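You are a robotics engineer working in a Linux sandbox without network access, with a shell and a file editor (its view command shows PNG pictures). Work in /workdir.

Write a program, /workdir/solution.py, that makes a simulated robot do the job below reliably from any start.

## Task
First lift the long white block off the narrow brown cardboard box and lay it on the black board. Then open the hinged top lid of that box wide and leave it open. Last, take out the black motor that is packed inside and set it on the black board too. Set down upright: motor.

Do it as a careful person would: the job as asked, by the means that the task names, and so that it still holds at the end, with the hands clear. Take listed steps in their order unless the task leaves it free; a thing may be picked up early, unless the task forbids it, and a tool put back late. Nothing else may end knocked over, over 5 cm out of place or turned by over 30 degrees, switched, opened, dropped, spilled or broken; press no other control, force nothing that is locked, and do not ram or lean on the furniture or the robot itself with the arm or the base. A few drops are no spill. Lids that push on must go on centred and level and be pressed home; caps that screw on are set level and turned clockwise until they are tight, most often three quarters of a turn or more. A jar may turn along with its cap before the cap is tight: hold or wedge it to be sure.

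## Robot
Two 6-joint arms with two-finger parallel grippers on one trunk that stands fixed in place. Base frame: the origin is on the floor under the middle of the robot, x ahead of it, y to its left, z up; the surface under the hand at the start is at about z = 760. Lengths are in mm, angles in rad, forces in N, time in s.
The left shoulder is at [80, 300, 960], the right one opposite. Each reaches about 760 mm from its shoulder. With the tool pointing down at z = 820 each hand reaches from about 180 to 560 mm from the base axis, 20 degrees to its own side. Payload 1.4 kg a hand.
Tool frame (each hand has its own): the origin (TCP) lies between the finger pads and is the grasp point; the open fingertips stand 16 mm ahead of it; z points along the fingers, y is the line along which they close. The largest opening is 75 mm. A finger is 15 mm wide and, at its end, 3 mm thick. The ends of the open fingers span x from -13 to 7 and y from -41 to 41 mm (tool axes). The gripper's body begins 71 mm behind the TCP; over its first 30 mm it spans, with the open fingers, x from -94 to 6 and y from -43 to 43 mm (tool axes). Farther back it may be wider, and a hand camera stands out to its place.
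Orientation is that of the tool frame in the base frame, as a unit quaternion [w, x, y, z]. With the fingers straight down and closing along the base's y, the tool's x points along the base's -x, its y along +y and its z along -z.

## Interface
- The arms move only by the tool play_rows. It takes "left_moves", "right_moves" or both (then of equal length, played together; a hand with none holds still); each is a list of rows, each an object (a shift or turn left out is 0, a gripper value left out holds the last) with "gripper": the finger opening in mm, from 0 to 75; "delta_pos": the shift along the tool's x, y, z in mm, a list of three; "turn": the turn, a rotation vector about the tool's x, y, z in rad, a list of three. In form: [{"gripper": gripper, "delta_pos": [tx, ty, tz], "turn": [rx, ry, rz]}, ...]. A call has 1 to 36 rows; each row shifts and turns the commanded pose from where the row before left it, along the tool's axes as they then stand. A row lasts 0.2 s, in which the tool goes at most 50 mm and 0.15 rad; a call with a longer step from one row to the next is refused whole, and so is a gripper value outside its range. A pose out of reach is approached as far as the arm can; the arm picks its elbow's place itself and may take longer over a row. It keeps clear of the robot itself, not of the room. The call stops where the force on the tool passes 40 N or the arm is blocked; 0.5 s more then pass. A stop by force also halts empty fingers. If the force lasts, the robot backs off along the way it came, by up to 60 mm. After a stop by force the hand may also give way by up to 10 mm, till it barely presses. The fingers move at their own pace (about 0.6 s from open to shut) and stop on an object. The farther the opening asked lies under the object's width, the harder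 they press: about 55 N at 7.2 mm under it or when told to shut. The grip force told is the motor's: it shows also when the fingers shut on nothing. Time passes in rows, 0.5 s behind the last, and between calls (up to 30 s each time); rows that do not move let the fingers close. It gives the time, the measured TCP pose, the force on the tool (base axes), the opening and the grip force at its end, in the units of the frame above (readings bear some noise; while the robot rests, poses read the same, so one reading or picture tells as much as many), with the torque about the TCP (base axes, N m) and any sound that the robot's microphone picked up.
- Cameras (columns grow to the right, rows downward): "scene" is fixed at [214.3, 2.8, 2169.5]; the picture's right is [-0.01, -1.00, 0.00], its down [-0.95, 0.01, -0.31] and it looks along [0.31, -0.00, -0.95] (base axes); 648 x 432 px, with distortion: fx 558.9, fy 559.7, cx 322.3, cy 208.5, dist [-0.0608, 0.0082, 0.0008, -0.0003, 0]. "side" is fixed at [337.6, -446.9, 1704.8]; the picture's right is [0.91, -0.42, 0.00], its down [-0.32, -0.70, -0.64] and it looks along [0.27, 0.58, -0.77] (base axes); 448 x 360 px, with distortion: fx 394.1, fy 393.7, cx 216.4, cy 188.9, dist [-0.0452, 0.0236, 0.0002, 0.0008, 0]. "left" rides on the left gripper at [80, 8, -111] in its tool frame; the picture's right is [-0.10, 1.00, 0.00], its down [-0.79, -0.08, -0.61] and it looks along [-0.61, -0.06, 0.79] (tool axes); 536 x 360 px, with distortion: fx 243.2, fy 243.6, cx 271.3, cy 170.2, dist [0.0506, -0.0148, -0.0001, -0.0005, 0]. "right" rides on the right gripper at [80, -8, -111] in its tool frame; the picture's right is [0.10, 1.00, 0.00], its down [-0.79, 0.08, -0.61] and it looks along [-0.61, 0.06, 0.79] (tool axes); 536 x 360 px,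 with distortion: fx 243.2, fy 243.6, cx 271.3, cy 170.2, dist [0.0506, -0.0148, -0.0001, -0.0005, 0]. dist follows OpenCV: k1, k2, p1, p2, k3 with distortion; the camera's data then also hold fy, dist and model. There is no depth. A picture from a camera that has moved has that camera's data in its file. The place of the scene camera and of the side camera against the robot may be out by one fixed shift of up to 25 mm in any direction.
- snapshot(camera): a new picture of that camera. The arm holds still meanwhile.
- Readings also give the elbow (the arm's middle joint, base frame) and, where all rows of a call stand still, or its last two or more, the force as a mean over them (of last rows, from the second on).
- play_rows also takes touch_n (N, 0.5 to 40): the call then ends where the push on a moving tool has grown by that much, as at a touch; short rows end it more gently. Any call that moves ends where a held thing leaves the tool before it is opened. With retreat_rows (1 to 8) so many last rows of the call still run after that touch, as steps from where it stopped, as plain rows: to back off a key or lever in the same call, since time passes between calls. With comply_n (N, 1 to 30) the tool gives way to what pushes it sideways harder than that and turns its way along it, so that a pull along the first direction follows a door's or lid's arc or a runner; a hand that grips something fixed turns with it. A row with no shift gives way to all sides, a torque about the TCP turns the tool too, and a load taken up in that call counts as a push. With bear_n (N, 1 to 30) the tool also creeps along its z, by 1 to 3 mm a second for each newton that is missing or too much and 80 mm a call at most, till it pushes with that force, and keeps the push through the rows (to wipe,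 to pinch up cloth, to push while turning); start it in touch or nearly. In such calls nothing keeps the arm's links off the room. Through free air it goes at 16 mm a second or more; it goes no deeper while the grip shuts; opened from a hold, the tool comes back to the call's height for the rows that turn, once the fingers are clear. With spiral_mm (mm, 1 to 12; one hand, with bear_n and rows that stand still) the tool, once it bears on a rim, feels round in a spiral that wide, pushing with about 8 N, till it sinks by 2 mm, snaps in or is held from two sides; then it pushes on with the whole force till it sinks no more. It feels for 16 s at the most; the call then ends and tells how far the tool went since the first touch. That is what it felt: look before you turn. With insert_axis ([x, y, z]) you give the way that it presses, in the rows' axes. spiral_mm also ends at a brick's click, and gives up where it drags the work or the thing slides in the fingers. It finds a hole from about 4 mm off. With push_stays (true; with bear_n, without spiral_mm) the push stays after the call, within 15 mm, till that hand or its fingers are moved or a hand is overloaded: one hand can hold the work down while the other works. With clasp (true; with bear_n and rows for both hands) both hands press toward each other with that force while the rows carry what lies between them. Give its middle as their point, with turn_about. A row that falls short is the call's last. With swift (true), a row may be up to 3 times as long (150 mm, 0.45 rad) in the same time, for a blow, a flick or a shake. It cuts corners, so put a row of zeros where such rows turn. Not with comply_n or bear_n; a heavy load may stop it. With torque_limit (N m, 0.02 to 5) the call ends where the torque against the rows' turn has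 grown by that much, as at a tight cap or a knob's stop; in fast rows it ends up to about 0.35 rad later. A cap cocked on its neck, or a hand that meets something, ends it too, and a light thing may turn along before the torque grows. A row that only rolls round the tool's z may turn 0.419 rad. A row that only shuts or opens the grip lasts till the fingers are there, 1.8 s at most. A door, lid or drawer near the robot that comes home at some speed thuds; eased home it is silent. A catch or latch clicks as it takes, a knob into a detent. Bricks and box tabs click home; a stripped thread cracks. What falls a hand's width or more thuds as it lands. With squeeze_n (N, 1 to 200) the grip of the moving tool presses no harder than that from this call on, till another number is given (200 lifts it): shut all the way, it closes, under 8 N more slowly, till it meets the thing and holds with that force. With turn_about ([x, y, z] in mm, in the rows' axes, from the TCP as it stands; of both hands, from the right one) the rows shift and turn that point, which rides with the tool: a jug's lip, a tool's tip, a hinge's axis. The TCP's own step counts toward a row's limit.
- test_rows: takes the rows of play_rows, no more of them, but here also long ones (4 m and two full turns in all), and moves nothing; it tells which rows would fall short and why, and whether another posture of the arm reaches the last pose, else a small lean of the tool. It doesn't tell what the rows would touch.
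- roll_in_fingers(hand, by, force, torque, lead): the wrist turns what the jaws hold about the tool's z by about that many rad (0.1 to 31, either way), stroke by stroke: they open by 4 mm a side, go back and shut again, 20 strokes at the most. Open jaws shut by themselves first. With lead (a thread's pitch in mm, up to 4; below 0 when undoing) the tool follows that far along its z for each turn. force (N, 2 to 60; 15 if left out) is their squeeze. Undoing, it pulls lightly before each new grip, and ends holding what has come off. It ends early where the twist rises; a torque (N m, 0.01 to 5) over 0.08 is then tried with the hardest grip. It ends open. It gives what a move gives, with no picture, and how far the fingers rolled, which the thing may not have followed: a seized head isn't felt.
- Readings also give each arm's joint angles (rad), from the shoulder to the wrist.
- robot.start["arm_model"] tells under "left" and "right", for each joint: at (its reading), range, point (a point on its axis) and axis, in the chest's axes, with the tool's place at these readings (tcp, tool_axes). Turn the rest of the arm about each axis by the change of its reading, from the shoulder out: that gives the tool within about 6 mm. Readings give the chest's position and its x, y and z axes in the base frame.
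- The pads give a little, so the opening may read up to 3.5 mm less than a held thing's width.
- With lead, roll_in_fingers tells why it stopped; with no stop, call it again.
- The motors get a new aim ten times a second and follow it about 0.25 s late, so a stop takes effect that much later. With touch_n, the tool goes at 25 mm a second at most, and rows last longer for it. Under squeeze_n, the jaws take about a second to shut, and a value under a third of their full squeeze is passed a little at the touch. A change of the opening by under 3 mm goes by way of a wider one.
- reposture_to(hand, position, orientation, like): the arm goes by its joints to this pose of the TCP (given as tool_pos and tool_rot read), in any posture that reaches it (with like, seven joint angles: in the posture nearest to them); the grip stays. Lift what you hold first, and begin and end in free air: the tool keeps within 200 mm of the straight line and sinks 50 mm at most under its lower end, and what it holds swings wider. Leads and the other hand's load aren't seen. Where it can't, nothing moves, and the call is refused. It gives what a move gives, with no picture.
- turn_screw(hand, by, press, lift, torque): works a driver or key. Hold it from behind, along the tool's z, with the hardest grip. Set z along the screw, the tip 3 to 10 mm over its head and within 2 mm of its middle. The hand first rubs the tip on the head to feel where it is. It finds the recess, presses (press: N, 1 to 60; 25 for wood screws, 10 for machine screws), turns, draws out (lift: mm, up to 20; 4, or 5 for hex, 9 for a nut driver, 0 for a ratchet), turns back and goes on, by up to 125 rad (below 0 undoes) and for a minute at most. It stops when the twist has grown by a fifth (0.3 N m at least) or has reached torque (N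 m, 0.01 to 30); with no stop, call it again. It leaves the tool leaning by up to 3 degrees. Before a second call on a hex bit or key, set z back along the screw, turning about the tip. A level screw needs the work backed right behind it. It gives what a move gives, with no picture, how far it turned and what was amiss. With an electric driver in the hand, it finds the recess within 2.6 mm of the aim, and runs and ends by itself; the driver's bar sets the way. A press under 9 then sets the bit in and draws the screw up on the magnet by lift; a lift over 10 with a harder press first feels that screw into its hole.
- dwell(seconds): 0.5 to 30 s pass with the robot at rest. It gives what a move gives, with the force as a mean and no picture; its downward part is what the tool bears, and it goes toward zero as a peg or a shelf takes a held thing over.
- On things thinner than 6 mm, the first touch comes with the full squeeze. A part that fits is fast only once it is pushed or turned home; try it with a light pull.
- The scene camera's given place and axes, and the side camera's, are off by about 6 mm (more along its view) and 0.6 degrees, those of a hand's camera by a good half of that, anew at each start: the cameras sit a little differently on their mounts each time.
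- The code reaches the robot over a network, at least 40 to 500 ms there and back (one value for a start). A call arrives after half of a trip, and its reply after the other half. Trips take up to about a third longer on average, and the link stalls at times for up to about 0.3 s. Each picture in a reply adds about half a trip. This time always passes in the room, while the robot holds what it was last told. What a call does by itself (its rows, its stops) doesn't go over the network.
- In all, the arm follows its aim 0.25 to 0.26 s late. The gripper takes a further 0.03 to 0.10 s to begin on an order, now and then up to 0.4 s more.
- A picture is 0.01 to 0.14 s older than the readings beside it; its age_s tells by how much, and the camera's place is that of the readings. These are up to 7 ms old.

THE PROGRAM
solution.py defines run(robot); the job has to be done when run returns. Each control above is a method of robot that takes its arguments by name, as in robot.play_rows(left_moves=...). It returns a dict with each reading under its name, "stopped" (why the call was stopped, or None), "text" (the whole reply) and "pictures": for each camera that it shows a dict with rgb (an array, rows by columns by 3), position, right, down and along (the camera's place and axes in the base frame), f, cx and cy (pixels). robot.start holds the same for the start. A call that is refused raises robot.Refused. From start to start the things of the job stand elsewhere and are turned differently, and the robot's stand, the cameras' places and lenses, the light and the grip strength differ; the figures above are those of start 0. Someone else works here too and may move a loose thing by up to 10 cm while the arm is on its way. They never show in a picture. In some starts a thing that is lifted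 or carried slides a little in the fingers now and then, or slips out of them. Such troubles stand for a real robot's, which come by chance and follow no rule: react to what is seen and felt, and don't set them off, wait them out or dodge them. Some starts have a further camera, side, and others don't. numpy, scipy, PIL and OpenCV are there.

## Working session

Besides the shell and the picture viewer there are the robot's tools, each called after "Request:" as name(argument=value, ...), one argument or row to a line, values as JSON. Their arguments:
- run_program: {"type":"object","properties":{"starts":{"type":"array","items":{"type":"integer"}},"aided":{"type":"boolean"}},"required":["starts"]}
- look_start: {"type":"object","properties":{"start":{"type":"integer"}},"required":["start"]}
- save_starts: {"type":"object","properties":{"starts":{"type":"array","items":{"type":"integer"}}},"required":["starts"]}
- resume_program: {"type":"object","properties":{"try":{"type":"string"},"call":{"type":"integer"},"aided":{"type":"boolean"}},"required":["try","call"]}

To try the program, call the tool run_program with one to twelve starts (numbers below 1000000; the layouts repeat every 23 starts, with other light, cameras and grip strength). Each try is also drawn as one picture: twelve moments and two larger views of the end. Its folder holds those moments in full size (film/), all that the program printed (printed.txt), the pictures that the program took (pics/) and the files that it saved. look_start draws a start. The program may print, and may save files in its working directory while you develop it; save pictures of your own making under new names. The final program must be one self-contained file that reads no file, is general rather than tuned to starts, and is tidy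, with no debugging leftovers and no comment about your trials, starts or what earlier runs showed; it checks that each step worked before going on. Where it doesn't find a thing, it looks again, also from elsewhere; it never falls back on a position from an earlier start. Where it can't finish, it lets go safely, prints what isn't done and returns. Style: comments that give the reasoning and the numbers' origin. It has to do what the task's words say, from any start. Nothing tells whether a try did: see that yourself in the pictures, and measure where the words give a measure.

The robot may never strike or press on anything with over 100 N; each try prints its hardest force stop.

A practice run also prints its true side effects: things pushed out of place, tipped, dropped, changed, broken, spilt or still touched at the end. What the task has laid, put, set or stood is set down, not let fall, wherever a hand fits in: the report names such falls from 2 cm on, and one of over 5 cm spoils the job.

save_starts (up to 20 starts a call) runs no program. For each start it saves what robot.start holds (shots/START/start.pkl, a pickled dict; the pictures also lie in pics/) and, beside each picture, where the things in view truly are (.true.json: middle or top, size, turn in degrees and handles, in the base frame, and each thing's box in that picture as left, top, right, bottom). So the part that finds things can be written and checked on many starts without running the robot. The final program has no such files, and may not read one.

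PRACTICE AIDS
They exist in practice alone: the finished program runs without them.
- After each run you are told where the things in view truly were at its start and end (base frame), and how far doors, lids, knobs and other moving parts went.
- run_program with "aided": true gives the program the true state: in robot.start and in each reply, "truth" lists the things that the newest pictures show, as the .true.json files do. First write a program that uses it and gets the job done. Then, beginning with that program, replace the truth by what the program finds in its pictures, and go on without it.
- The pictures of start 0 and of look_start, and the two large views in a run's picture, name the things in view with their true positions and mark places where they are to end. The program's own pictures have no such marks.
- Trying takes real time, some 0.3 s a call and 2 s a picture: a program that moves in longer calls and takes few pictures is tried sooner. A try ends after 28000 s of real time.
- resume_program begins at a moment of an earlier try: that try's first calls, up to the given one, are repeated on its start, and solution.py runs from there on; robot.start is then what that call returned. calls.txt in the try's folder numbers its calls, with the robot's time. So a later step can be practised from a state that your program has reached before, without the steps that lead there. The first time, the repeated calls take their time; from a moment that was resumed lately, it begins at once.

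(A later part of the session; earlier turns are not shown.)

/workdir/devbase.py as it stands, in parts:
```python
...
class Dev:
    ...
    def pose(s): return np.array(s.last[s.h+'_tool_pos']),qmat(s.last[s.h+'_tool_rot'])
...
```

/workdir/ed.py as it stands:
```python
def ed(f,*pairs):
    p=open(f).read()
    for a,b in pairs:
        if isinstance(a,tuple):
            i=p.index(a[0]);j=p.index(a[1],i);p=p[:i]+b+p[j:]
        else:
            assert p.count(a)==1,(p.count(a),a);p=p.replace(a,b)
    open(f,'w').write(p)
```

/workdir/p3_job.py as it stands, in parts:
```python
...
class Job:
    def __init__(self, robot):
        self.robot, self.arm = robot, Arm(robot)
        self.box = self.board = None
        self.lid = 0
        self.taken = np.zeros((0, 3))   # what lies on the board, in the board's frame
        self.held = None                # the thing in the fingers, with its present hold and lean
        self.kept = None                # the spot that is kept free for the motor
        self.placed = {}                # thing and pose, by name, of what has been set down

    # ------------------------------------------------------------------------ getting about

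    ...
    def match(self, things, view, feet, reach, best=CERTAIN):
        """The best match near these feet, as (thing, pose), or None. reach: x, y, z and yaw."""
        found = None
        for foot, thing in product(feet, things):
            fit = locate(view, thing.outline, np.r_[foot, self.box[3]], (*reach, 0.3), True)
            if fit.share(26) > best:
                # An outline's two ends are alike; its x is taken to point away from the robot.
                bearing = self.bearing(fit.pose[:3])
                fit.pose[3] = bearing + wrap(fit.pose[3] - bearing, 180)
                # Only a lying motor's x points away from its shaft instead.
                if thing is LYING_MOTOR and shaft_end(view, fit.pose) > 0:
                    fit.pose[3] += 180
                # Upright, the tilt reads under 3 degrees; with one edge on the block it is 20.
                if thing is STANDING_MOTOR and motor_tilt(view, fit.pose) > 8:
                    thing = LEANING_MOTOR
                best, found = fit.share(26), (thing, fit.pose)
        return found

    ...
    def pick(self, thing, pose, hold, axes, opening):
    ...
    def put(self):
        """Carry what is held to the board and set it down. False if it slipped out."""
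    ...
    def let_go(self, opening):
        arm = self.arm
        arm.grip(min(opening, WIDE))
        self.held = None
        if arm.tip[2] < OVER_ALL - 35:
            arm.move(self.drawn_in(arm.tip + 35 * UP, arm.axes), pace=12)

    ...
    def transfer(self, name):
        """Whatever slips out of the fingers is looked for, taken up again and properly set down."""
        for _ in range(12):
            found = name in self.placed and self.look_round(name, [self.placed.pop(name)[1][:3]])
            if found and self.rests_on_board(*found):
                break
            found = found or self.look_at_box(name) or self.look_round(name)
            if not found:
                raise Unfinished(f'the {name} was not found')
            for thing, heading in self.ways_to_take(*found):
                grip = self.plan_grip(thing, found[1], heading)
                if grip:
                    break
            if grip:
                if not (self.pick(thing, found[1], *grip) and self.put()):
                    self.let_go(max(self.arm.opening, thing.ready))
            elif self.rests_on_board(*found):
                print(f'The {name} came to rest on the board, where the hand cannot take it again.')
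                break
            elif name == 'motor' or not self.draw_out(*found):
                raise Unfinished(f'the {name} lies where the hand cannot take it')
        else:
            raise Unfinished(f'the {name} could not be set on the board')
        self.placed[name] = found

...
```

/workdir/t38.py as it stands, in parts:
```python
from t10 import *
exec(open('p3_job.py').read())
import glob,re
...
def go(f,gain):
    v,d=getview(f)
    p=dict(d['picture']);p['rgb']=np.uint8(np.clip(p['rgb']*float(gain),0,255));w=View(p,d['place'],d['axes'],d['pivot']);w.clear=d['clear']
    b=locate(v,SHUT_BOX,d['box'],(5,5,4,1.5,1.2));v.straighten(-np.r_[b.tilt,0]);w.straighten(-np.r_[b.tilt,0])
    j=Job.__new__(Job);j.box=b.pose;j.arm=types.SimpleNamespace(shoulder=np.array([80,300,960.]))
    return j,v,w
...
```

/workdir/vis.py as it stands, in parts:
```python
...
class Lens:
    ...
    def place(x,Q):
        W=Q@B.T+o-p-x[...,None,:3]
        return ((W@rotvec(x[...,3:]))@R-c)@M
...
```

View /workdir/v/a.png

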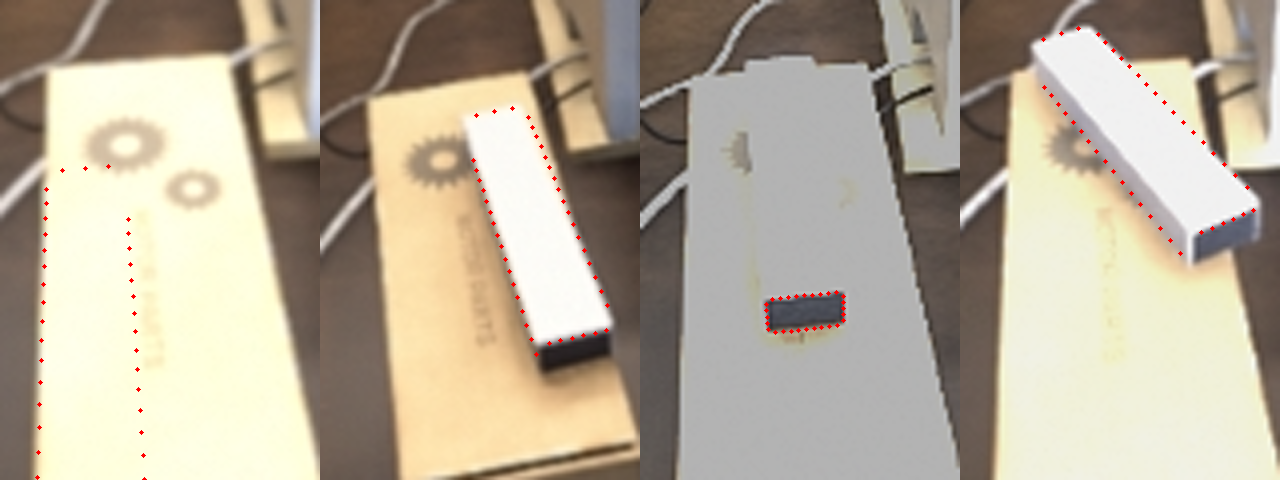

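```bash
cd /workdir; cat > e.py <<'E'
from ed import ed
ed('p3_job.py',
("""        self.placed = {}                # thing and pose, by name, of what has been set down
""","""        self.placed = {}                # thing and pose, by name, of what has been set down
        self.missed = []                # places where a grip came to nothing
"""),
("""            if fit.share(26) > best:
""","""            # A look-alike would be found again and again, so each miss counts against its place.
            misses = sum(np.linalg.norm(fit.pose[:3] - place) < 25 for place in self.missed)
            share = fit.share(26) - 0.04 * misses
            if share > best:
"""),
("best, found = fit.share(26), (thing, fit.pose)","best, found = share, (thing, fit.pose)"),
("""                if not (self.pick(thing, found[1], *grip) and self.put()):
                    self.let_go(max(self.arm.opening, thing.ready))
""","""                if not self.pick(thing, found[1], *grip):
                    self.missed.append(found[1][:3])
                elif self.put():
                    continue
                self.let_go(max(self.arm.opening, thing.ready))
"""))
ed('t38.py',("j.box=b.pose;","j.box=b.pose;j.missed=[];"))
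E
python3 e.py; ./build.sh dbg.py x8.py; python3 -c "import ast;ast.parse(open('solution.py').read())"
```

```text
(no output)
```

Request:
run_program(
  starts=[1059,90,1076,1047,1002,1003,1004,1005],
)

```text
start 1059: the program ran to its end; ended at 355 s after 227 calls; force stops 0; side effects: none; picture: runs/042_start1059/film.png
truly, at the start (base frame, mm): white block middle [613.0, 160.0, 883.0]; black board middle [492.0, -98.0, 768.0], turned -96.0 degrees; cardboard box lid middle [588.0, 160.0, 874.0], turned to -0.0 degrees (shut 0.0, open 150.0); yellow sticky flag middle [524.0, -318.0, 760.0], turned 138.0 degrees; flat usb plug middle [466.0, 456.0, 764.0], turned -5.0 degrees; small screwdriver middle [563.0, -394.0, 767.0], turned -53.0 degrees; yellow sticky flag middle [459.0, -87.0, 779.0], turned 174.0 degrees; usb lead middle [616.0, 304.0, 764.0]; cardboard box middle [591.0, 160.0, 816.0], turned 90.0 degrees; data plug middle [562.0, 456.0, 764.0], turned 30.0 degrees; eraser middle [450.0, -520.0, 766.0], turned -110.0 degrees; yellow sticky flag middle [395.0, -66.0, 777.0], turned 81.0 degrees; driver bit middle [629.0, -398.0, 763.0], turned -88.0 degrees; sticky note pad middle [610.0, -439.0, 769.0], turned -70.0 degrees; yellow pencil middle [664.0, -426.0, 764.0], turned -92.0 degrees; data lead middle [717.0, 243.0, 766.0]
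truly, at the end (base frame, mm): white block middle [455.0, 25.0, 785.0]; black board middle [492.0, -98.0, 768.0], turned -96.0 degrees; cardboard box lid middle [771.0, 160.0, 934.0], turned to 143.7 degrees (shut 0.0, open 150.0); long stepper motor middle [575.0, 25.0, 810.0], turned 9.0 degrees; eraser middle [450.0, -520.0, 766.0], turned -110.0 degrees; flat usb plug middle [466.0, 456.0, 764.0], turned -5.0 degrees; marker pen middle [460.0, -650.0, 769.0], turned -78.0 degrees; cardboard box middle [591.0, 160.0, 816.0], turned 90.0 degrees; data plug middle [562.0, 456.0, 764.0], turned 30.0 degrees; usb lead middle [616.0, 304.0, 764.0]; yellow sticky flag middle [524.0, -318.0, 760.0], turned 138.0 degrees; small screwdriver middle [563.0, -394.0, 767.0], turned -53.0 degrees; sticky note pad middle [610.0, -439.0, 769.0], turned -70.0 degrees; driver bit middle [629.0, -398.0, 763.0], turned -88.0 degrees; yellow jar lid middle [711.0, -494.0, 844.0], turned -90.0 degrees; yellow pencil middle [664.0, -426.0, 764.0], turned -92.0 degrees
truly, parts that move: cardboard box lid turns from 0 (shut) to 150 (open) degrees: -0 at the start, -0 to 143.7 on the way, 143.7 at the end; jog button slides from 0 (shut) to 3 (open) mm: -0 at the start, -0 to -0 on the way, -0 at the end; red stop knob slides from 0 (shut) to 7 (open) mm: 0 at the start, 0 to 0 on the way, 0 at the end; self test button slides from 0 (shut) to 2 (open) mm: -0 at the start, -0 to -0 on the way, -0 at the end; home button slides from 0 (shut) to 2 (open) mm: -0 at the start, -0 to -0 on the way, -0 at the end; control box power switch turns from -9 (shut) to 9 (open) degrees: 9 at the start, 9 to 9 on the way, 9 at the end; clear button slides from 0 (shut) to 2 (open) mm: -0 at the start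, -0 to -0 on the way, -0 at the end
lay down -60 x 75 33 [573.6  10.2 822.4]

start 90: the program ran to its end; ended at 324 s after 248 calls; force stops 0; side effects: none; picture: runs/042_start90/film.png
truly, at the start (base frame, mm): white block middle [613.0, 160.0, 883.0]; black board middle [493.0, -116.0, 769.0], turned -98.0 degrees; cardboard box lid middle [588.0, 160.0, 874.0], turned to -0.0 degrees (shut 0.0, open 150.0); yellow sticky flag middle [524.0, -318.0, 760.0], turned 138.0 degrees; flat usb plug middle [466.0, 456.0, 764.0], turned -5.0 degrees; small screwdriver middle [563.0, -394.0, 767.0], turned -53.0 degrees; yellow sticky flag middle [460.0, -105.0, 779.0], turned 172.0 degrees; yellow sticky flag middle [397.0, -81.0, 777.0], turned 79.0 degrees; usb lead middle [616.0, 304.0, 764.0]; cardboard box middle [591.0, 160.0, 816.0], turned 90.0 degrees; eraser middle [450.0, -520.0, 766.0], turned -110.0 degrees; data plug middle [562.0, 456.0, 764.0], turned 30.0 degrees; driver bit middle [629.0, -398.0, 763.0], turned -88.0 degrees; sticky note pad middle [610.0, -439.0, 769.0], turned -70.0 degrees; yellow pencil middle [664.0, -426.0, 764.0], turned -92.0 degrees; data lead middle [717.0, 243.0, 766.0]
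truly, at the end (base frame, mm): white block middle [445.0, 12.0, 785.0]; black board middle [493.0, -116.0, 769.0], turned -98.0 degrees; cardboard box lid middle [766.0, 159.0, 936.0], turned to 142.3 degrees (shut 0.0, open 150.0); long stepper motor middle [563.0, 12.0, 811.0], turned -172.0 degrees; eraser middle [450.0, -520.0, 766.0], turned -110.0 degrees; flat usb plug middle [466.0, 456.0, 764.0], turned -5.0 degrees; marker pen middle [460.0, -650.0, 769.0], turned -78.0 degrees; cardboard box middle [588.0, 162.0, 816.0], turned 89.0 degrees; data plug middle [562.0, 456.0, 764.0], turned 30.0 degrees; usb lead middle [616.0, 304.0, 764.0]; yellow sticky flag middle [524.0, -318.0, 760.0], turned 138.0 degrees; small screwdriver middle [563.0, -394.0, 767.0], turned -53.0 degrees; sticky note pad middle [610.0, -439.0, 769.0], turned -70.0 degrees; driver bit middle [629.0, -398.0, 763.0], turned -88.0 degrees; yellow jar lid middle [711.0, -494.0, 844.0], turned -90.0 degrees; yellow pencil middle [664.0, -426.0, 764.0], turned -92.0 degrees
truly, parts that move: cardboard box lid turns from 0 (shut) to 150 (open) degrees: -0 at the start, -0 to 142.3 on the way, 142.3 at the end; jog button slides from 0 (shut) to 3 (open) mm: -0 at the start, -0 to -0 on the way, -0 at the end; red stop knob slides from 0 (shut) to 7 (open) mm: 0 at the start, 0 to 0 on the way, 0 at the end; self test button slides from 0 (shut) to 2 (open) mm: -0 at the start, -0 to -0 on the way, -0 at the end; home button slides from 0 (shut) to 2 (open) mm: -0 at the start, -0 to -0 on the way, -0 at the end; control box power switch turns from -9 (shut) to 9 (open) degrees: 9 at the start, 9 to 9 on the way, 9 at the end; clear button slides from 0 (shut) to 2 (open) mm: -0 at the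 start, -0 to -0 on the way, -0 at the end
lay down 0 x -75 33 [446.8 -53.6 818. ]

start 1076: the program ran to its end; ended at 442 s after 366 calls; force stops 0; side effects: none; picture: runs/042_start1076/film.png
truly, at the start (base frame, mm): white block middle [564.0, 228.0, 883.0]; black board middle [473.0, -71.0, 768.0], turned 175.0 degrees; cardboard box lid middle [588.0, 210.0, 874.0], turned to -0.0 degrees (shut 0.0, open 150.0); yellow sticky flag middle [524.0, -268.0, 760.0], turned 138.0 degrees; eraser middle [450.0, -470.0, 766.0], turned -110.0 degrees; small screwdriver middle [563.0, -344.0, 767.0], turned -53.0 degrees; cardboard box middle [591.0, 210.0, 816.0], turned 90.0 degrees; flat usb plug middle [466.0, 506.0, 764.0], turned -5.0 degrees; usb lead middle [616.0, 354.0, 764.0]; sticky note pad middle [610.0, -389.0, 769.0], turned -70.0 degrees; driver bit middle [629.0, -348.0, 763.0], turned -88.0 degrees; data plug middle [562.0, 506.0, 764.0], turned 30.0 degrees; yellow pencil middle [664.0, -376.0, 764.0], turned -92.0 degrees; yellow sticky flag middle [483.0, -37.0, 779.0], turned 86.0 degrees; yellow sticky flag middle [502.0, 27.0, 777.0], turned -7.0 degrees; marker pen middle [460.0, -600.0, 769.0], turned -78.0 degrees
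truly, at the end (base frame, mm): white block middle [406.0, 30.0, 785.0]; black board middle [473.0, -71.0, 768.0], turned 175.0 degrees; cardboard box lid middle [768.0, 210.0, 937.0], turned to 141.4 degrees (shut 0.0, open 150.0); long stepper motor middle [542.0, 30.0, 811.0], turned 8.0 degrees; eraser middle [450.0, -470.0, 766.0], turned -110.0 degrees; marker pen middle [460.0, -600.0, 769.0], turned -78.0 degrees; cardboard box middle [591.0, 210.0, 816.0], turned 90.0 degrees; flat usb plug middle [466.0, 506.0, 764.0], turned -5.0 degrees; usb lead middle [616.0, 354.0, 764.0]; data plug middle [562.0, 506.0, 764.0], turned 30.0 degrees; yellow sticky flag middle [502.0, 27.0, 777.0], turned -7.0 degrees; sponge middle [470.0, -770.0, 776.0]; sticky note pad middle [610.0, -389.0, 769.0], turned -70.0 degrees; small screwdriver middle [563.0, -344.0, 767.0], turned -53.0 degrees; yellow sticky flag middle [524.0, -268.0, 760.0], turned 138.0 degrees; yellow sticky flag middle [483.0, -37.0, 779.0], turned 86.0 degrees
truly, parts that move: cardboard box lid turns from 0 (shut) to 150 (open) degrees: -0 at the start, -0 to 141.4 on the way, 141.4 at the end; jog button slides from 0 (shut) to 3 (open) mm: -0 at the start, -0 to -0 on the way, -0 at the end; red stop knob slides from 0 (shut) to 7 (open) mm: 0 at the start, 0 to 0 on the way, 0 at the end; self test button slides from 0 (shut) to 2 (open) mm: -0 at the start, -0 to -0 on the way, -0 at the end; home button slides from 0 (shut) to 2 (open) mm: -0 at the start, -0 to -0 on the way, -0 at the end; clear button slides from 0 (shut) to 2 (open) mm: -0 at the start, -0 to -0 on the way, -0 at the end; control box power switch turns from -9 (shut) to 9 (open) degrees: 9 at the start, 9 to 9 on the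 way, 9 at the end
lay down -60 x 75 33 [421.4 -91.3 819.2]

start 1047: the program ran to its end; ended at 645 s after 500 calls; force stops 0; side effects: boxed motor tipped; picture: runs/042_start1047/film.png
truly, at the start (base frame, mm): white block middle [613.0, 160.0, 883.0]; black board middle [487.0, -99.0, 768.0], turned 87.0 degrees; cardboard box lid middle [588.0, 160.0, 874.0], turned to -0.0 degrees (shut 0.0, open 150.0); yellow sticky flag middle [524.0, -318.0, 760.0], turned 138.0 degrees; flat usb plug middle [466.0, 456.0, 764.0], turned -5.0 degrees; small screwdriver middle [563.0, -394.0, 767.0], turned -53.0 degrees; eraser middle [450.0, -520.0, 766.0], turned -110.0 degrees; usb lead middle [616.0, 304.0, 764.0]; cardboard box middle [591.0, 160.0, 816.0], turned 90.0 degrees; yellow sticky flag middle [521.0, -108.0, 779.0], turned -3.0 degrees; data plug middle [562.0, 456.0, 764.0], turned 30.0 degrees; driver bit middle [629.0, -398.0, 763.0], turned -88.0 degrees; sticky note pad middle [610.0, -439.0, 769.0], turned -70.0 degrees; yellow sticky flag middle [585.0, -126.0, 777.0], turned -96.0 degrees; yellow pencil middle [664.0, -426.0, 764.0], turned -92.0 degrees; data lead middle [717.0, 243.0, 766.0]
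truly, at the end (base frame, mm): white block middle [435.0, -17.0, 785.0]; black board middle [487.0, -99.0, 768.0], turned 86.0 degrees; cardboard box lid middle [762.0, 161.0, 938.0], turned to 140.7 degrees (shut 0.0, open 150.0); long stepper motor middle [603.0, 12.0, 798.0], turned 40.0 degrees; eraser middle [450.0, -520.0, 766.0], turned -110.0 degrees; flat usb plug middle [466.0, 456.0, 764.0], turned -5.0 degrees; marker pen middle [460.0, -650.0, 769.0], turned -78.0 degrees; cardboard box middle [586.0, 161.0, 816.0], turned 90.0 degrees; data plug middle [562.0, 456.0, 764.0], turned 30.0 degrees; usb lead middle [616.0, 304.0, 764.0]; yellow sticky flag middle [524.0, -318.0, 760.0], turned 138.0 degrees; sticky note pad middle [610.0, -439.0, 769.0], turned -70.0 degrees; small screwdriver middle [563.0, -394.0, 767.0], turned -53.0 degrees; driver bit middle [629.0, -398.0, 763.0], turned -88.0 degrees; sponge middle [470.0, -820.0, 776.0]; yellow jar lid middle [711.0, -494.0, 844.0], turned -90.0 degrees
truly, parts that move: cardboard box lid turns from 0 (shut) to 150 (open) degrees: -0 at the start, -0 to 140.7 on the way, 140.7 at the end; jog button slides from 0 (shut) to 3 (open) mm: -0 at the start, -0 to -0 on the way, -0 at the end; red stop knob slides from 0 (shut) to 7 (open) mm: 0 at the start, 0 to 0 on the way, 0 at the end; control box power switch turns from -9 (shut) to 9 (open) degrees: 9 at the start, 9 to 9 on the way, 9 at the end; self test button slides from 0 (shut) to 2 (open) mm: -0 at the start, -0 to -0 on the way, -0 at the end; home button slides from 0 (shut) to 2 (open) mm: -0 at the start, -0 to -0 on the way, -0 at the end; clear button slides from 0 (shut) to 2 (open) mm: -0 at the start, -0 to -0 on the way, -0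 at the end
lay down -90 x 75 33 [422.5 -85.3 815. ]
Not done: the motor upright on the board (the motor could not be set on the board).

start 1002: the program ran to its end; ended at 229 s after 149 calls; force stops 0; side effects: boxed motor tipped; picture: runs/042_start1002/film.png
truly, at the start (base frame, mm): white block middle [583.0, 214.0, 883.0]; black board middle [542.0, -65.0, 769.0], turned -102.0 degrees; cardboard box lid middle [588.0, 210.0, 874.0], turned to -0.0 degrees (shut 0.0, open 150.0); yellow sticky flag middle [524.0, -268.0, 760.0], turned 138.0 degrees; eraser middle [450.0, -470.0, 766.0], turned -110.0 degrees; small screwdriver middle [563.0, -344.0, 767.0], turned -53.0 degrees; cardboard box middle [591.0, 210.0, 816.0], turned 90.0 degrees; flat usb plug middle [466.0, 506.0, 764.0], turned -5.0 degrees; usb lead middle [616.0, 354.0, 764.0]; sticky note pad middle [610.0, -389.0, 769.0], turned -70.0 degrees; driver bit middle [629.0, -348.0, 763.0], turned -88.0 degrees; data plug middle [562.0, 506.0, 764.0], turned 30.0 degrees; yellow sticky flag middle [511.0, -52.0, 779.0], turned 168.0 degrees; yellow pencil middle [664.0, -376.0, 764.0], turned -92.0 degrees; yellow sticky flag middle [449.0, -23.0, 777.0], turned 75.0 degrees; marker pen middle [460.0, -600.0, 769.0], turned -78.0 degrees
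truly, at the end (base frame, mm): white block middle [480.0, -107.0, 785.0]; black board middle [542.0, -65.0, 769.0], turned -102.0 degrees; cardboard box lid middle [764.0, 207.0, 934.0], turned to 143.9 degrees (shut 0.0, open 150.0); long stepper motor middle [629.0, -68.0, 798.0], turned -102.0 degrees; eraser middle [450.0, -470.0, 766.0], turned -110.0 degrees; marker pen middle [460.0, -600.0, 769.0], turned -78.0 degrees; cardboard box middle [584.0, 214.0, 816.0], turned 88.0 degrees; flat usb plug middle [466.0, 506.0, 764.0], turned -5.0 degrees; usb lead middle [616.0, 354.0, 764.0]; data plug middle [562.0, 506.0, 764.0], turned 30.0 degrees; sponge middle [470.0, -770.0, 776.0]; yellow sticky flag middle [449.0, -23.0, 777.0], turned 75.0 degrees; sticky note pad middle [610.0, -389.0, 769.0], turned -70.0 degrees; small screwdriver middle [563.0, -344.0, 767.0], turned -53.0 degrees; yellow sticky flag middle [524.0, -268.0, 760.0], turned 138.0 degrees; aa battery middle [650.0, -598.0, 767.0], turned 0.0 degrees
truly, parts that move: cardboard box lid turns from 0 (shut) to 150 (open) degrees: -0 at the start, -0 to 143.9 on the way, 143.9 at the end; jog button slides from 0 (shut) to 3 (open) mm: -0 at the start, -0 to -0 on the way, -0 at the end; red stop knob slides from 0 (shut) to 7 (open) mm: 0 at the start, 0 to 0 on the way, 0 at the end; self test button slides from 0 (shut) to 2 (open) mm: -0 at the start, -0 to -0 on the way, -0 at the end; control box power switch turns from -9 (shut) to 9 (open) degrees: 9 at the start, 9 to 9 on the way, 9 at the end; home button slides from 0 (shut) to 2 (open) mm: -0 at the start, -0 to -0 on the way, -0 at the end; clear button slides from 0 (shut) to 2 (open) mm: -0 at the start, -0 to -0 on the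 way, -0 at the end
lay down 0 x -75 33 [613.7 -58.3 815.6]
Not done: the motor upright on the board (the motor lies where the hand cannot take it).

start 1003: the program ran to its end; ended at 368 s after 299 calls; force stops 0; side effects: none; picture: runs/042_start1003/film.png
truly, at the start (base frame, mm): white block middle [590.0, 160.0, 883.0]; black board middle [453.0, -123.0, 768.0], turned 177.0 degrees; cardboard box lid middle [588.0, 160.0, 874.0], turned to -0.0 degrees (shut 0.0, open 150.0); yellow sticky flag middle [524.0, -318.0, 760.0], turned 138.0 degrees; flat usb plug middle [466.0, 456.0, 764.0], turned -5.0 degrees; small screwdriver middle [563.0, -394.0, 767.0], turned -53.0 degrees; yellow sticky flag middle [462.0, -89.0, 779.0], turned 88.0 degrees; usb lead middle [616.0, 304.0, 764.0]; cardboard box middle [591.0, 160.0, 816.0], turned 90.0 degrees; eraser middle [450.0, -520.0, 766.0], turned -110.0 degrees; data plug middle [562.0, 456.0, 764.0], turned 30.0 degrees; driver bit middle [629.0, -398.0, 763.0], turned -88.0 degrees; sticky note pad middle [610.0, -439.0, 769.0], turned -70.0 degrees; yellow sticky flag middle [479.0, -24.0, 777.0], turned -5.0 degrees; yellow pencil middle [664.0, -426.0, 764.0], turned -92.0 degrees; data lead middle [717.0, 243.0, 766.0]
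truly, at the end (base frame, mm): white block middle [370.0, -117.0, 785.0]; black board middle [453.0, -123.0, 768.0], turned 177.0 degrees; cardboard box lid middle [768.0, 159.0, 938.0], turned to 141.2 degrees (shut 0.0, open 150.0); long stepper motor middle [348.0, -40.0, 810.0], turned -33.0 degrees; eraser middle [450.0, -520.0, 766.0], turned -110.0 degrees; flat usb plug middle [466.0, 456.0, 764.0], turned -5.0 degrees; marker pen middle [460.0, -650.0, 769.0], turned -78.0 degrees; cardboard box middle [591.0, 160.0, 816.0], turned 90.0 degrees; usb lead middle [616.0, 304.0, 764.0]; data plug middle [562.0, 456.0, 764.0], turned 30.0 degrees; yellow sticky flag middle [524.0, -318.0, 760.0], turned 138.0 degrees; small screwdriver middle [563.0, -394.0, 767.0], turned -53.0 degrees; sticky note pad middle [610.0, -439.0, 769.0], turned -70.0 degrees; yellow sticky flag middle [479.0, -24.0, 777.0], turned -5.0 degrees; driver bit middle [629.0, -398.0, 763.0], turned -88.0 degrees; yellow jar lid middle [711.0, -494.0, 844.0], turned -90.0 degrees
truly, parts that move: cardboard box lid turns from 0 (shut) to 150 (open) degrees: -0 at the start, -0 to 141.2 on the way, 141.2 at the end; jog button slides from 0 (shut) to 3 (open) mm: -0 at the start, -0 to -0 on the way, -0 at the end; red stop knob slides from 0 (shut) to 7 (open) mm: 0 at the start, 0 to 0 on the way, 0 at the end; self test button slides from 0 (shut) to 2 (open) mm: -0 at the start, -0 to -0 on the way, -0 at the end; home button slides from 0 (shut) to 2 (open) mm: -0 at the start, -0 to -0 on the way, -0 at the end; control box power switch turns from -9 (shut) to 9 (open) degrees: 9 at the start, 9 to 9 on the way, 9 at the end; clear button slides from 0 (shut) to 2 (open) mm: -0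 at the start, -0 to -0 on the way, -0 at the end
lay down -30 x 75 33 [397.5 -24.9 814.8]

start 1004: the program ran to its end; ended at 275 s after 231 calls; force stops 0; side effects: none; picture: runs/042_start1004/film.png
truly, at the start (base frame, mm): white block middle [574.0, 157.0, 883.0]; black board middle [491.0, -84.0, 768.0], turned -169.0 degrees; cardboard box lid middle [588.0, 160.0, 874.0], turned to -0.0 degrees (shut 0.0, open 150.0); yellow sticky flag middle [524.0, -318.0, 760.0], turned 138.0 degrees; flat usb plug middle [466.0, 456.0, 764.0], turned -5.0 degrees; small screwdriver middle [563.0, -394.0, 767.0], turned -53.0 degrees; usb lead middle [616.0, 304.0, 764.0]; cardboard box middle [591.0, 160.0, 816.0], turned 90.0 degrees; eraser middle [450.0, -520.0, 766.0], turned -110.0 degrees; data plug middle [562.0, 456.0, 764.0], turned 30.0 degrees; driver bit middle [629.0, -398.0, 763.0], turned -88.0 degrees; sticky note pad middle [610.0, -439.0, 769.0], turned -70.0 degrees; yellow sticky flag middle [489.0, -48.0, 779.0], turned 101.0 degrees; yellow pencil middle [664.0, -426.0, 764.0], turned -92.0 degrees; yellow sticky flag middle [493.0, 18.0, 777.0], turned 8.0 degrees; data lead middle [717.0, 243.0, 766.0]
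truly, at the end (base frame, mm): white block middle [395.0, -12.0, 785.0]; black board middle [491.0, -84.0, 768.0], turned -169.0 degrees; cardboard box lid middle [771.0, 160.0, 934.0], turned to 144.1 degrees (shut 0.0, open 150.0); long stepper motor middle [573.0, 23.0, 810.0], turned 17.0 degrees; eraser middle [450.0, -520.0, 766.0], turned -110.0 degrees; flat usb plug middle [466.0, 456.0, 764.0], turned -5.0 degrees; marker pen middle [460.0, -650.0, 769.0], turned -78.0 degrees; cardboard box middle [591.0, 160.0, 816.0], turned 90.0 degrees; data plug middle [562.0, 456.0, 764.0], turned 30.0 degrees; usb lead middle [616.0, 304.0, 764.0]; yellow sticky flag middle [493.0, 18.0, 777.0], turned 8.0 degrees; yellow sticky flag middle [524.0, -318.0, 760.0], turned 138.0 degrees; small screwdriver middle [563.0, -394.0, 767.0], turned -53.0 degrees; sticky note pad middle [610.0, -439.0, 769.0], turned -70.0 degrees; driver bit middle [629.0, -398.0, 763.0], turned -88.0 degrees; yellow jar lid middle [711.0, -494.0, 844.0], turned -90.0 degrees
truly, parts that move: cardboard box lid turns from 0 (shut) to 150 (open) degrees: -0 at the start, -0 to 144.1 on the way, 144.1 at the end; jog button slides from 0 (shut) to 3 (open) mm: -0 at the start, -0 to -0 on the way, -0 at the end; red stop knob slides from 0 (shut) to 7 (open) mm: 0 at the start, 0 to 0 on the way, 0 at the end; self test button slides from 0 (shut) to 2 (open) mm: -0 at the start, -0 to -0 on the way, -0 at the end; control box power switch turns from -9 (shut) to 9 (open) degrees: 9 at the start, 9 to 9 on the way, 9 at the end; home button slides from 0 (shut) to 2 (open) mm: -0 at the start, -0 to -0 on the way, -0 at the end; clear button slides from 0 (shut) to 2 (open) mm: -0 at the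 start, -0 to -0 on the way, -0 at the end
lay down -60 x 75 33 [573.   13.6 820.2]

start 1005: the program ran to its end; ended at 376 s after 258 calls; force stops 0; side effects: none; picture: runs/042_start1005/film.png
truly, at the start (base frame, mm): white block middle [633.0, 207.0, 883.0]; black board middle [482.0, -68.0, 769.0], turned 105.0 degrees; cardboard box lid middle [588.0, 210.0, 874.0], turned to -0.0 degrees (shut 0.0, open 150.0); yellow sticky flag middle [524.0, -268.0, 760.0], turned 138.0 degrees; eraser middle [450.0, -470.0, 766.0], turned -110.0 degrees; small screwdriver middle [563.0, -344.0, 767.0], turned -53.0 degrees; cardboard box middle [591.0, 210.0, 816.0], turned 90.0 degrees; flat usb plug middle [466.0, 506.0, 764.0], turned -5.0 degrees; usb lead middle [616.0, 354.0, 764.0]; sticky note pad middle [610.0, -389.0, 769.0], turned -70.0 degrees; driver bit middle [629.0, -348.0, 763.0], turned -88.0 degrees; yellow sticky flag middle [517.0, -64.0, 779.0], turned 15.0 degrees; data plug middle [562.0, 506.0, 764.0], turned 30.0 degrees; yellow pencil middle [664.0, -376.0, 764.0], turned -92.0 degrees; yellow sticky flag middle [584.0, -63.0, 777.0], turned -78.0 degrees; marker pen middle [460.0, -600.0, 769.0], turned -78.0 degrees
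truly, at the end (base frame, mm): white block middle [426.0, 29.0, 785.0]; black board middle [482.0, -68.0, 769.0], turned 105.0 degrees; cardboard box lid middle [767.0, 210.0, 937.0], turned to 141.4 degrees (shut 0.0, open 150.0); long stepper motor middle [545.0, 82.0, 811.0], turned -151.0 degrees; eraser middle [450.0, -470.0, 766.0], turned -110.0 degrees; marker pen middle [460.0, -600.0, 769.0], turned -78.0 degrees; cardboard box middle [590.0, 211.0, 816.0], turned 90.0 degrees; flat usb plug middle [466.0, 506.0, 764.0], turned -5.0 degrees; usb lead middle [616.0, 354.0, 764.0]; data plug middle [562.0, 506.0, 764.0], turned 30.0 degrees; sponge middle [470.0, -770.0, 776.0]; sticky note pad middle [610.0, -389.0, 769.0], turned -70.0 degrees; small screwdriver middle [563.0, -344.0, 767.0], turned -53.0 degrees; yellow sticky flag middle [524.0, -268.0, 760.0], turned 138.0 degrees; aa battery middle [650.0, -598.0, 767.0], turned 0.0 degrees; yellow jar lid middle [711.0, -444.0, 844.0], turned -90.0 degrees
truly, parts that move: cardboard box lid turns from 0 (shut) to 150 (open) degrees: -0 at the start, -0 to 141.4 on the way, 141.4 at the end; jog button slides from 0 (shut) to 3 (open) mm: -0 at the start, -0 to -0 on the way, -0 at the end; self test button slides from 0 (shut) to 2 (open) mm: -0 at the start, -0 to -0 on the way, -0 at the end; home button slides from 0 (shut) to 2 (open) mm: -0 at the start, -0 to -0 on the way, -0 at the end; clear button slides from 0 (shut) to 2 (open) mm: -0 at the start, -0 to -0 on the way, -0 at the end; control box power switch turns from -9 (shut) to 9 (open) degrees: 9 at the start, 9 to 9 on the way, 9 at the end
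lay down 0 x -75 33 [512.5 -57.6 813.6]
```

```bash
cd /workdir; cat > mot.sh <<'E'
#!/bin/bash
# mot.sh RUNDIR : one line for each round of the motor's transfer
awk '/> transfer motor/{f=1} /> transfer block/{f=0} f' runs/$1/log.txt | grep -E "^< (look_round|plan_grip|pick|put|choose_spot|look_at_box \[|EXC|stand)|grip 1|^  view" | sed -E 's/ +t[0-9]+ grip 1 tip (\[[^]]*\]).*op ([0-9.]+).*/g\2/; s/^  view ([0-9]+).*/v\1/; s/< //; s/look_round/\nR/; s/look_at_box/\nB/; s/plan_grip \[[^]]*\]/P/; s/choose_spot/S/; s/\.[0-9]?//g' | paste -s -d' ' | sed -E 's/ +/ /g; s/ R /\nR /g; s/ B /\nB /g' | cut -c1-200
E
chmod +x mot.sh; for s in 1047 1002 1076 1003; do echo == $s; ./mot.sh 042_start$s; done
```

```text
== 1047
v19
B [587 169 761 -88] (42, 42, 67) 14 P head 1 lean 35 roll 0 14 v20 v21 v22 g4 pick True S [568 37 777 0] g0 put False g14 v23
B [570 164 761 -6] (42, 42, 67) 14 P head 0 lean 29 roll 0 14 v24 v25 g4 pick True S [418 -90 777 0] v26 v27 g29 put False g29 v28 v29 v30
R [432 -81 775 16] (47, 42, 42) 20 P head 16 lean 41 roll 0 75 v31 v32 v33 v34 g41 pick True S [581 21 774 -3] v35 v36 v37 g74 put True v38
R [601 16 773 -2] (47, 42, 42) 20 P head -3 lean 35 roll 0 20 v39 v40 v41 v42 v43 g0 pick False g20 v44 v45 v46
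R [607 18 772 -1] (47, 42, 42) 20 P head -1 lean 38 roll 0 20 v47 v48 v49 g0 pick False g20 v50 v51 v52
R [615 19 773 -2] (47, 42, 42) 20 P head -3 lean 38 roll 0 20 v53 v54 v55 v56 g4 g0 stand_up None pick False g20 v57 v58 v59
R [614 21 773 -3] (47, 42, 42) 20 P head -4 lean 38 roll 0 20 v60 v61 v62 v63 g4 g0 stand_up None pick False g19 v64 v65 v66
R [616 20 774 -3] (47, 42, 42) 20 P head -3 lean 38 roll 0 20 v67 v68 v69 v70 v71 v72 g0 pick False g19 v73 v74 v75
R [615 21 773 -2] (47, 42, 42) 20 P head -3 lean 38 roll 0 20 v76 v77 v78 v79 v80 v81 v82 g0 pick False g20 v83 v84 v85
R [616 20 773 -2 ] (47, 42, 42) 20 P head -2 lean 38 roll 0 20 v86 v87 v88 v89 g4 g0 stand_up None pick False g20 v90 v91 v92 v93 v94
R [647 16 773 -10] (47, 42, 42) 20 P head -10 lean 44 roll 0 20 v95 v96 v97 v98 v99 g0 pick False g20 v100 v101 v102 v103 v104 v105 v106 v107 v108
R [567 84 776 -95] (42, 42, 67) 24 P head 1 lean 32 roll 0 24 v109 v110 v111 g0 pick False g23 EXC transfer Unfinished('the motor could not be set on the board') g34
== 1002
v25
B [583 214 763 -89] (42, 42, 67) 14 P head -0 lean 29 roll 0 14 v26 v27 g4 pick True S [551 54 778 -0] v28 v29 g30 put False g30 v30 v31 v32
R [728 67 776 -8] (42, 42, 67) 34 plan_grip None EXC transfer Unfinished('the motor lies where the hand cannot take it') g74
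== 1076
v20
B [589 209 768 -89] (42, 42, 67) 14 P head 1 lean 26 roll 0 14 v21 v22 v23 v24 g4 pick True S [416 -62 782 1] v25 v26 v27 g30 put False g30 v28 v29 v30
R [456 -74 784 226] (47, 42, 42) 20 P head -44 lean 32 roll 0 75 v31 v32 v33 g46 pick True S [377 -86 783 23] v34 g0 put False g74 v35 v36 v37
R [413 -81 782 85] (47, 42, 42) 20 P head -5 lean 32 roll 0 75 v38 v39 pick False g74 v40 v41 v42 v43 v44
R [358 -42 781 86 ] (47, 42, 42) 20 P head -4 lean 32 roll 0 75 v45 v46 v47 g47 pick True S [585 -7 781 -36] v48 v49 g74 put True v50
R [590 -15 785 53] (47, 42, 42) 20 P head -36 lean 38 roll 0 75 v51 v52 v53 v54 v55 v56 g46 pick True S [561 -61 785 -60] v57 v58 g75 put True v59
R [566 -67 783 30] (47, 42, 42) 20 P head 30 lean 38 roll -20 75 v60 v61 v62 v63 v64 v65 v66 g43 pick True S [576 -3 787 -18 ] v67 v68 g74 put True v69
R [575 -2 783 -17] (47, 42, 42) 20 P head -18 lean 32 roll 0 20 v70 v71 v72 v73 v74 g5 g4 stand_up None pick True S [529 24 784 1] v75 v76 g29 put True v77
R [536 20 784 -80] (42, 42, 67) 24
== 1003
v20
B [589 165 761 -89] (42, 42, 67) 14 P head 1 lean 32 roll 0 14 v21 v22 v23 v24 g4 pick True S [389 -29 777 0] v25 v26 v27 g30 put False g30 v28 v29 v30 v31 v32
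R [401 13 776 66] (47, 42, 42) 20 P head -23 lean 32 roll 0 75 v33 v34 v35 v36 g47 pick True S [514 -46 776 -65 ] v37 v38 v39 g74 put True v40
R [515 -44 774 25] (47, 42, 42) 20 P head 26 lean 41 roll -6 75 v41 v42 pick False g74 v43 v44 v45
R [578 -95 775 29] (47, 42, 42) 20 P head 29 lean 35 roll -30 75 v46 v47 v48 v49 g42 pick True S [341 -30 776 5] v50 g0 put False g74 v51 v52 v53
R [505 -91 775 -10] (47, 42, 42) 20 P head -10 lean 32 roll 0 20 v54 v55 v56 g4 g0 stand_up None pick False g20 v57 v58 v59
R [449 -81 774 -31] (42, 42, 67) 24 P head 1 lean 32 roll 0 24 v60 v61 v62 v63 g4 pick True S [342 -30 776 0] v64 v65 g30 put True v66
R [348 -31 776 -32] (42, 42, 67) 24
```

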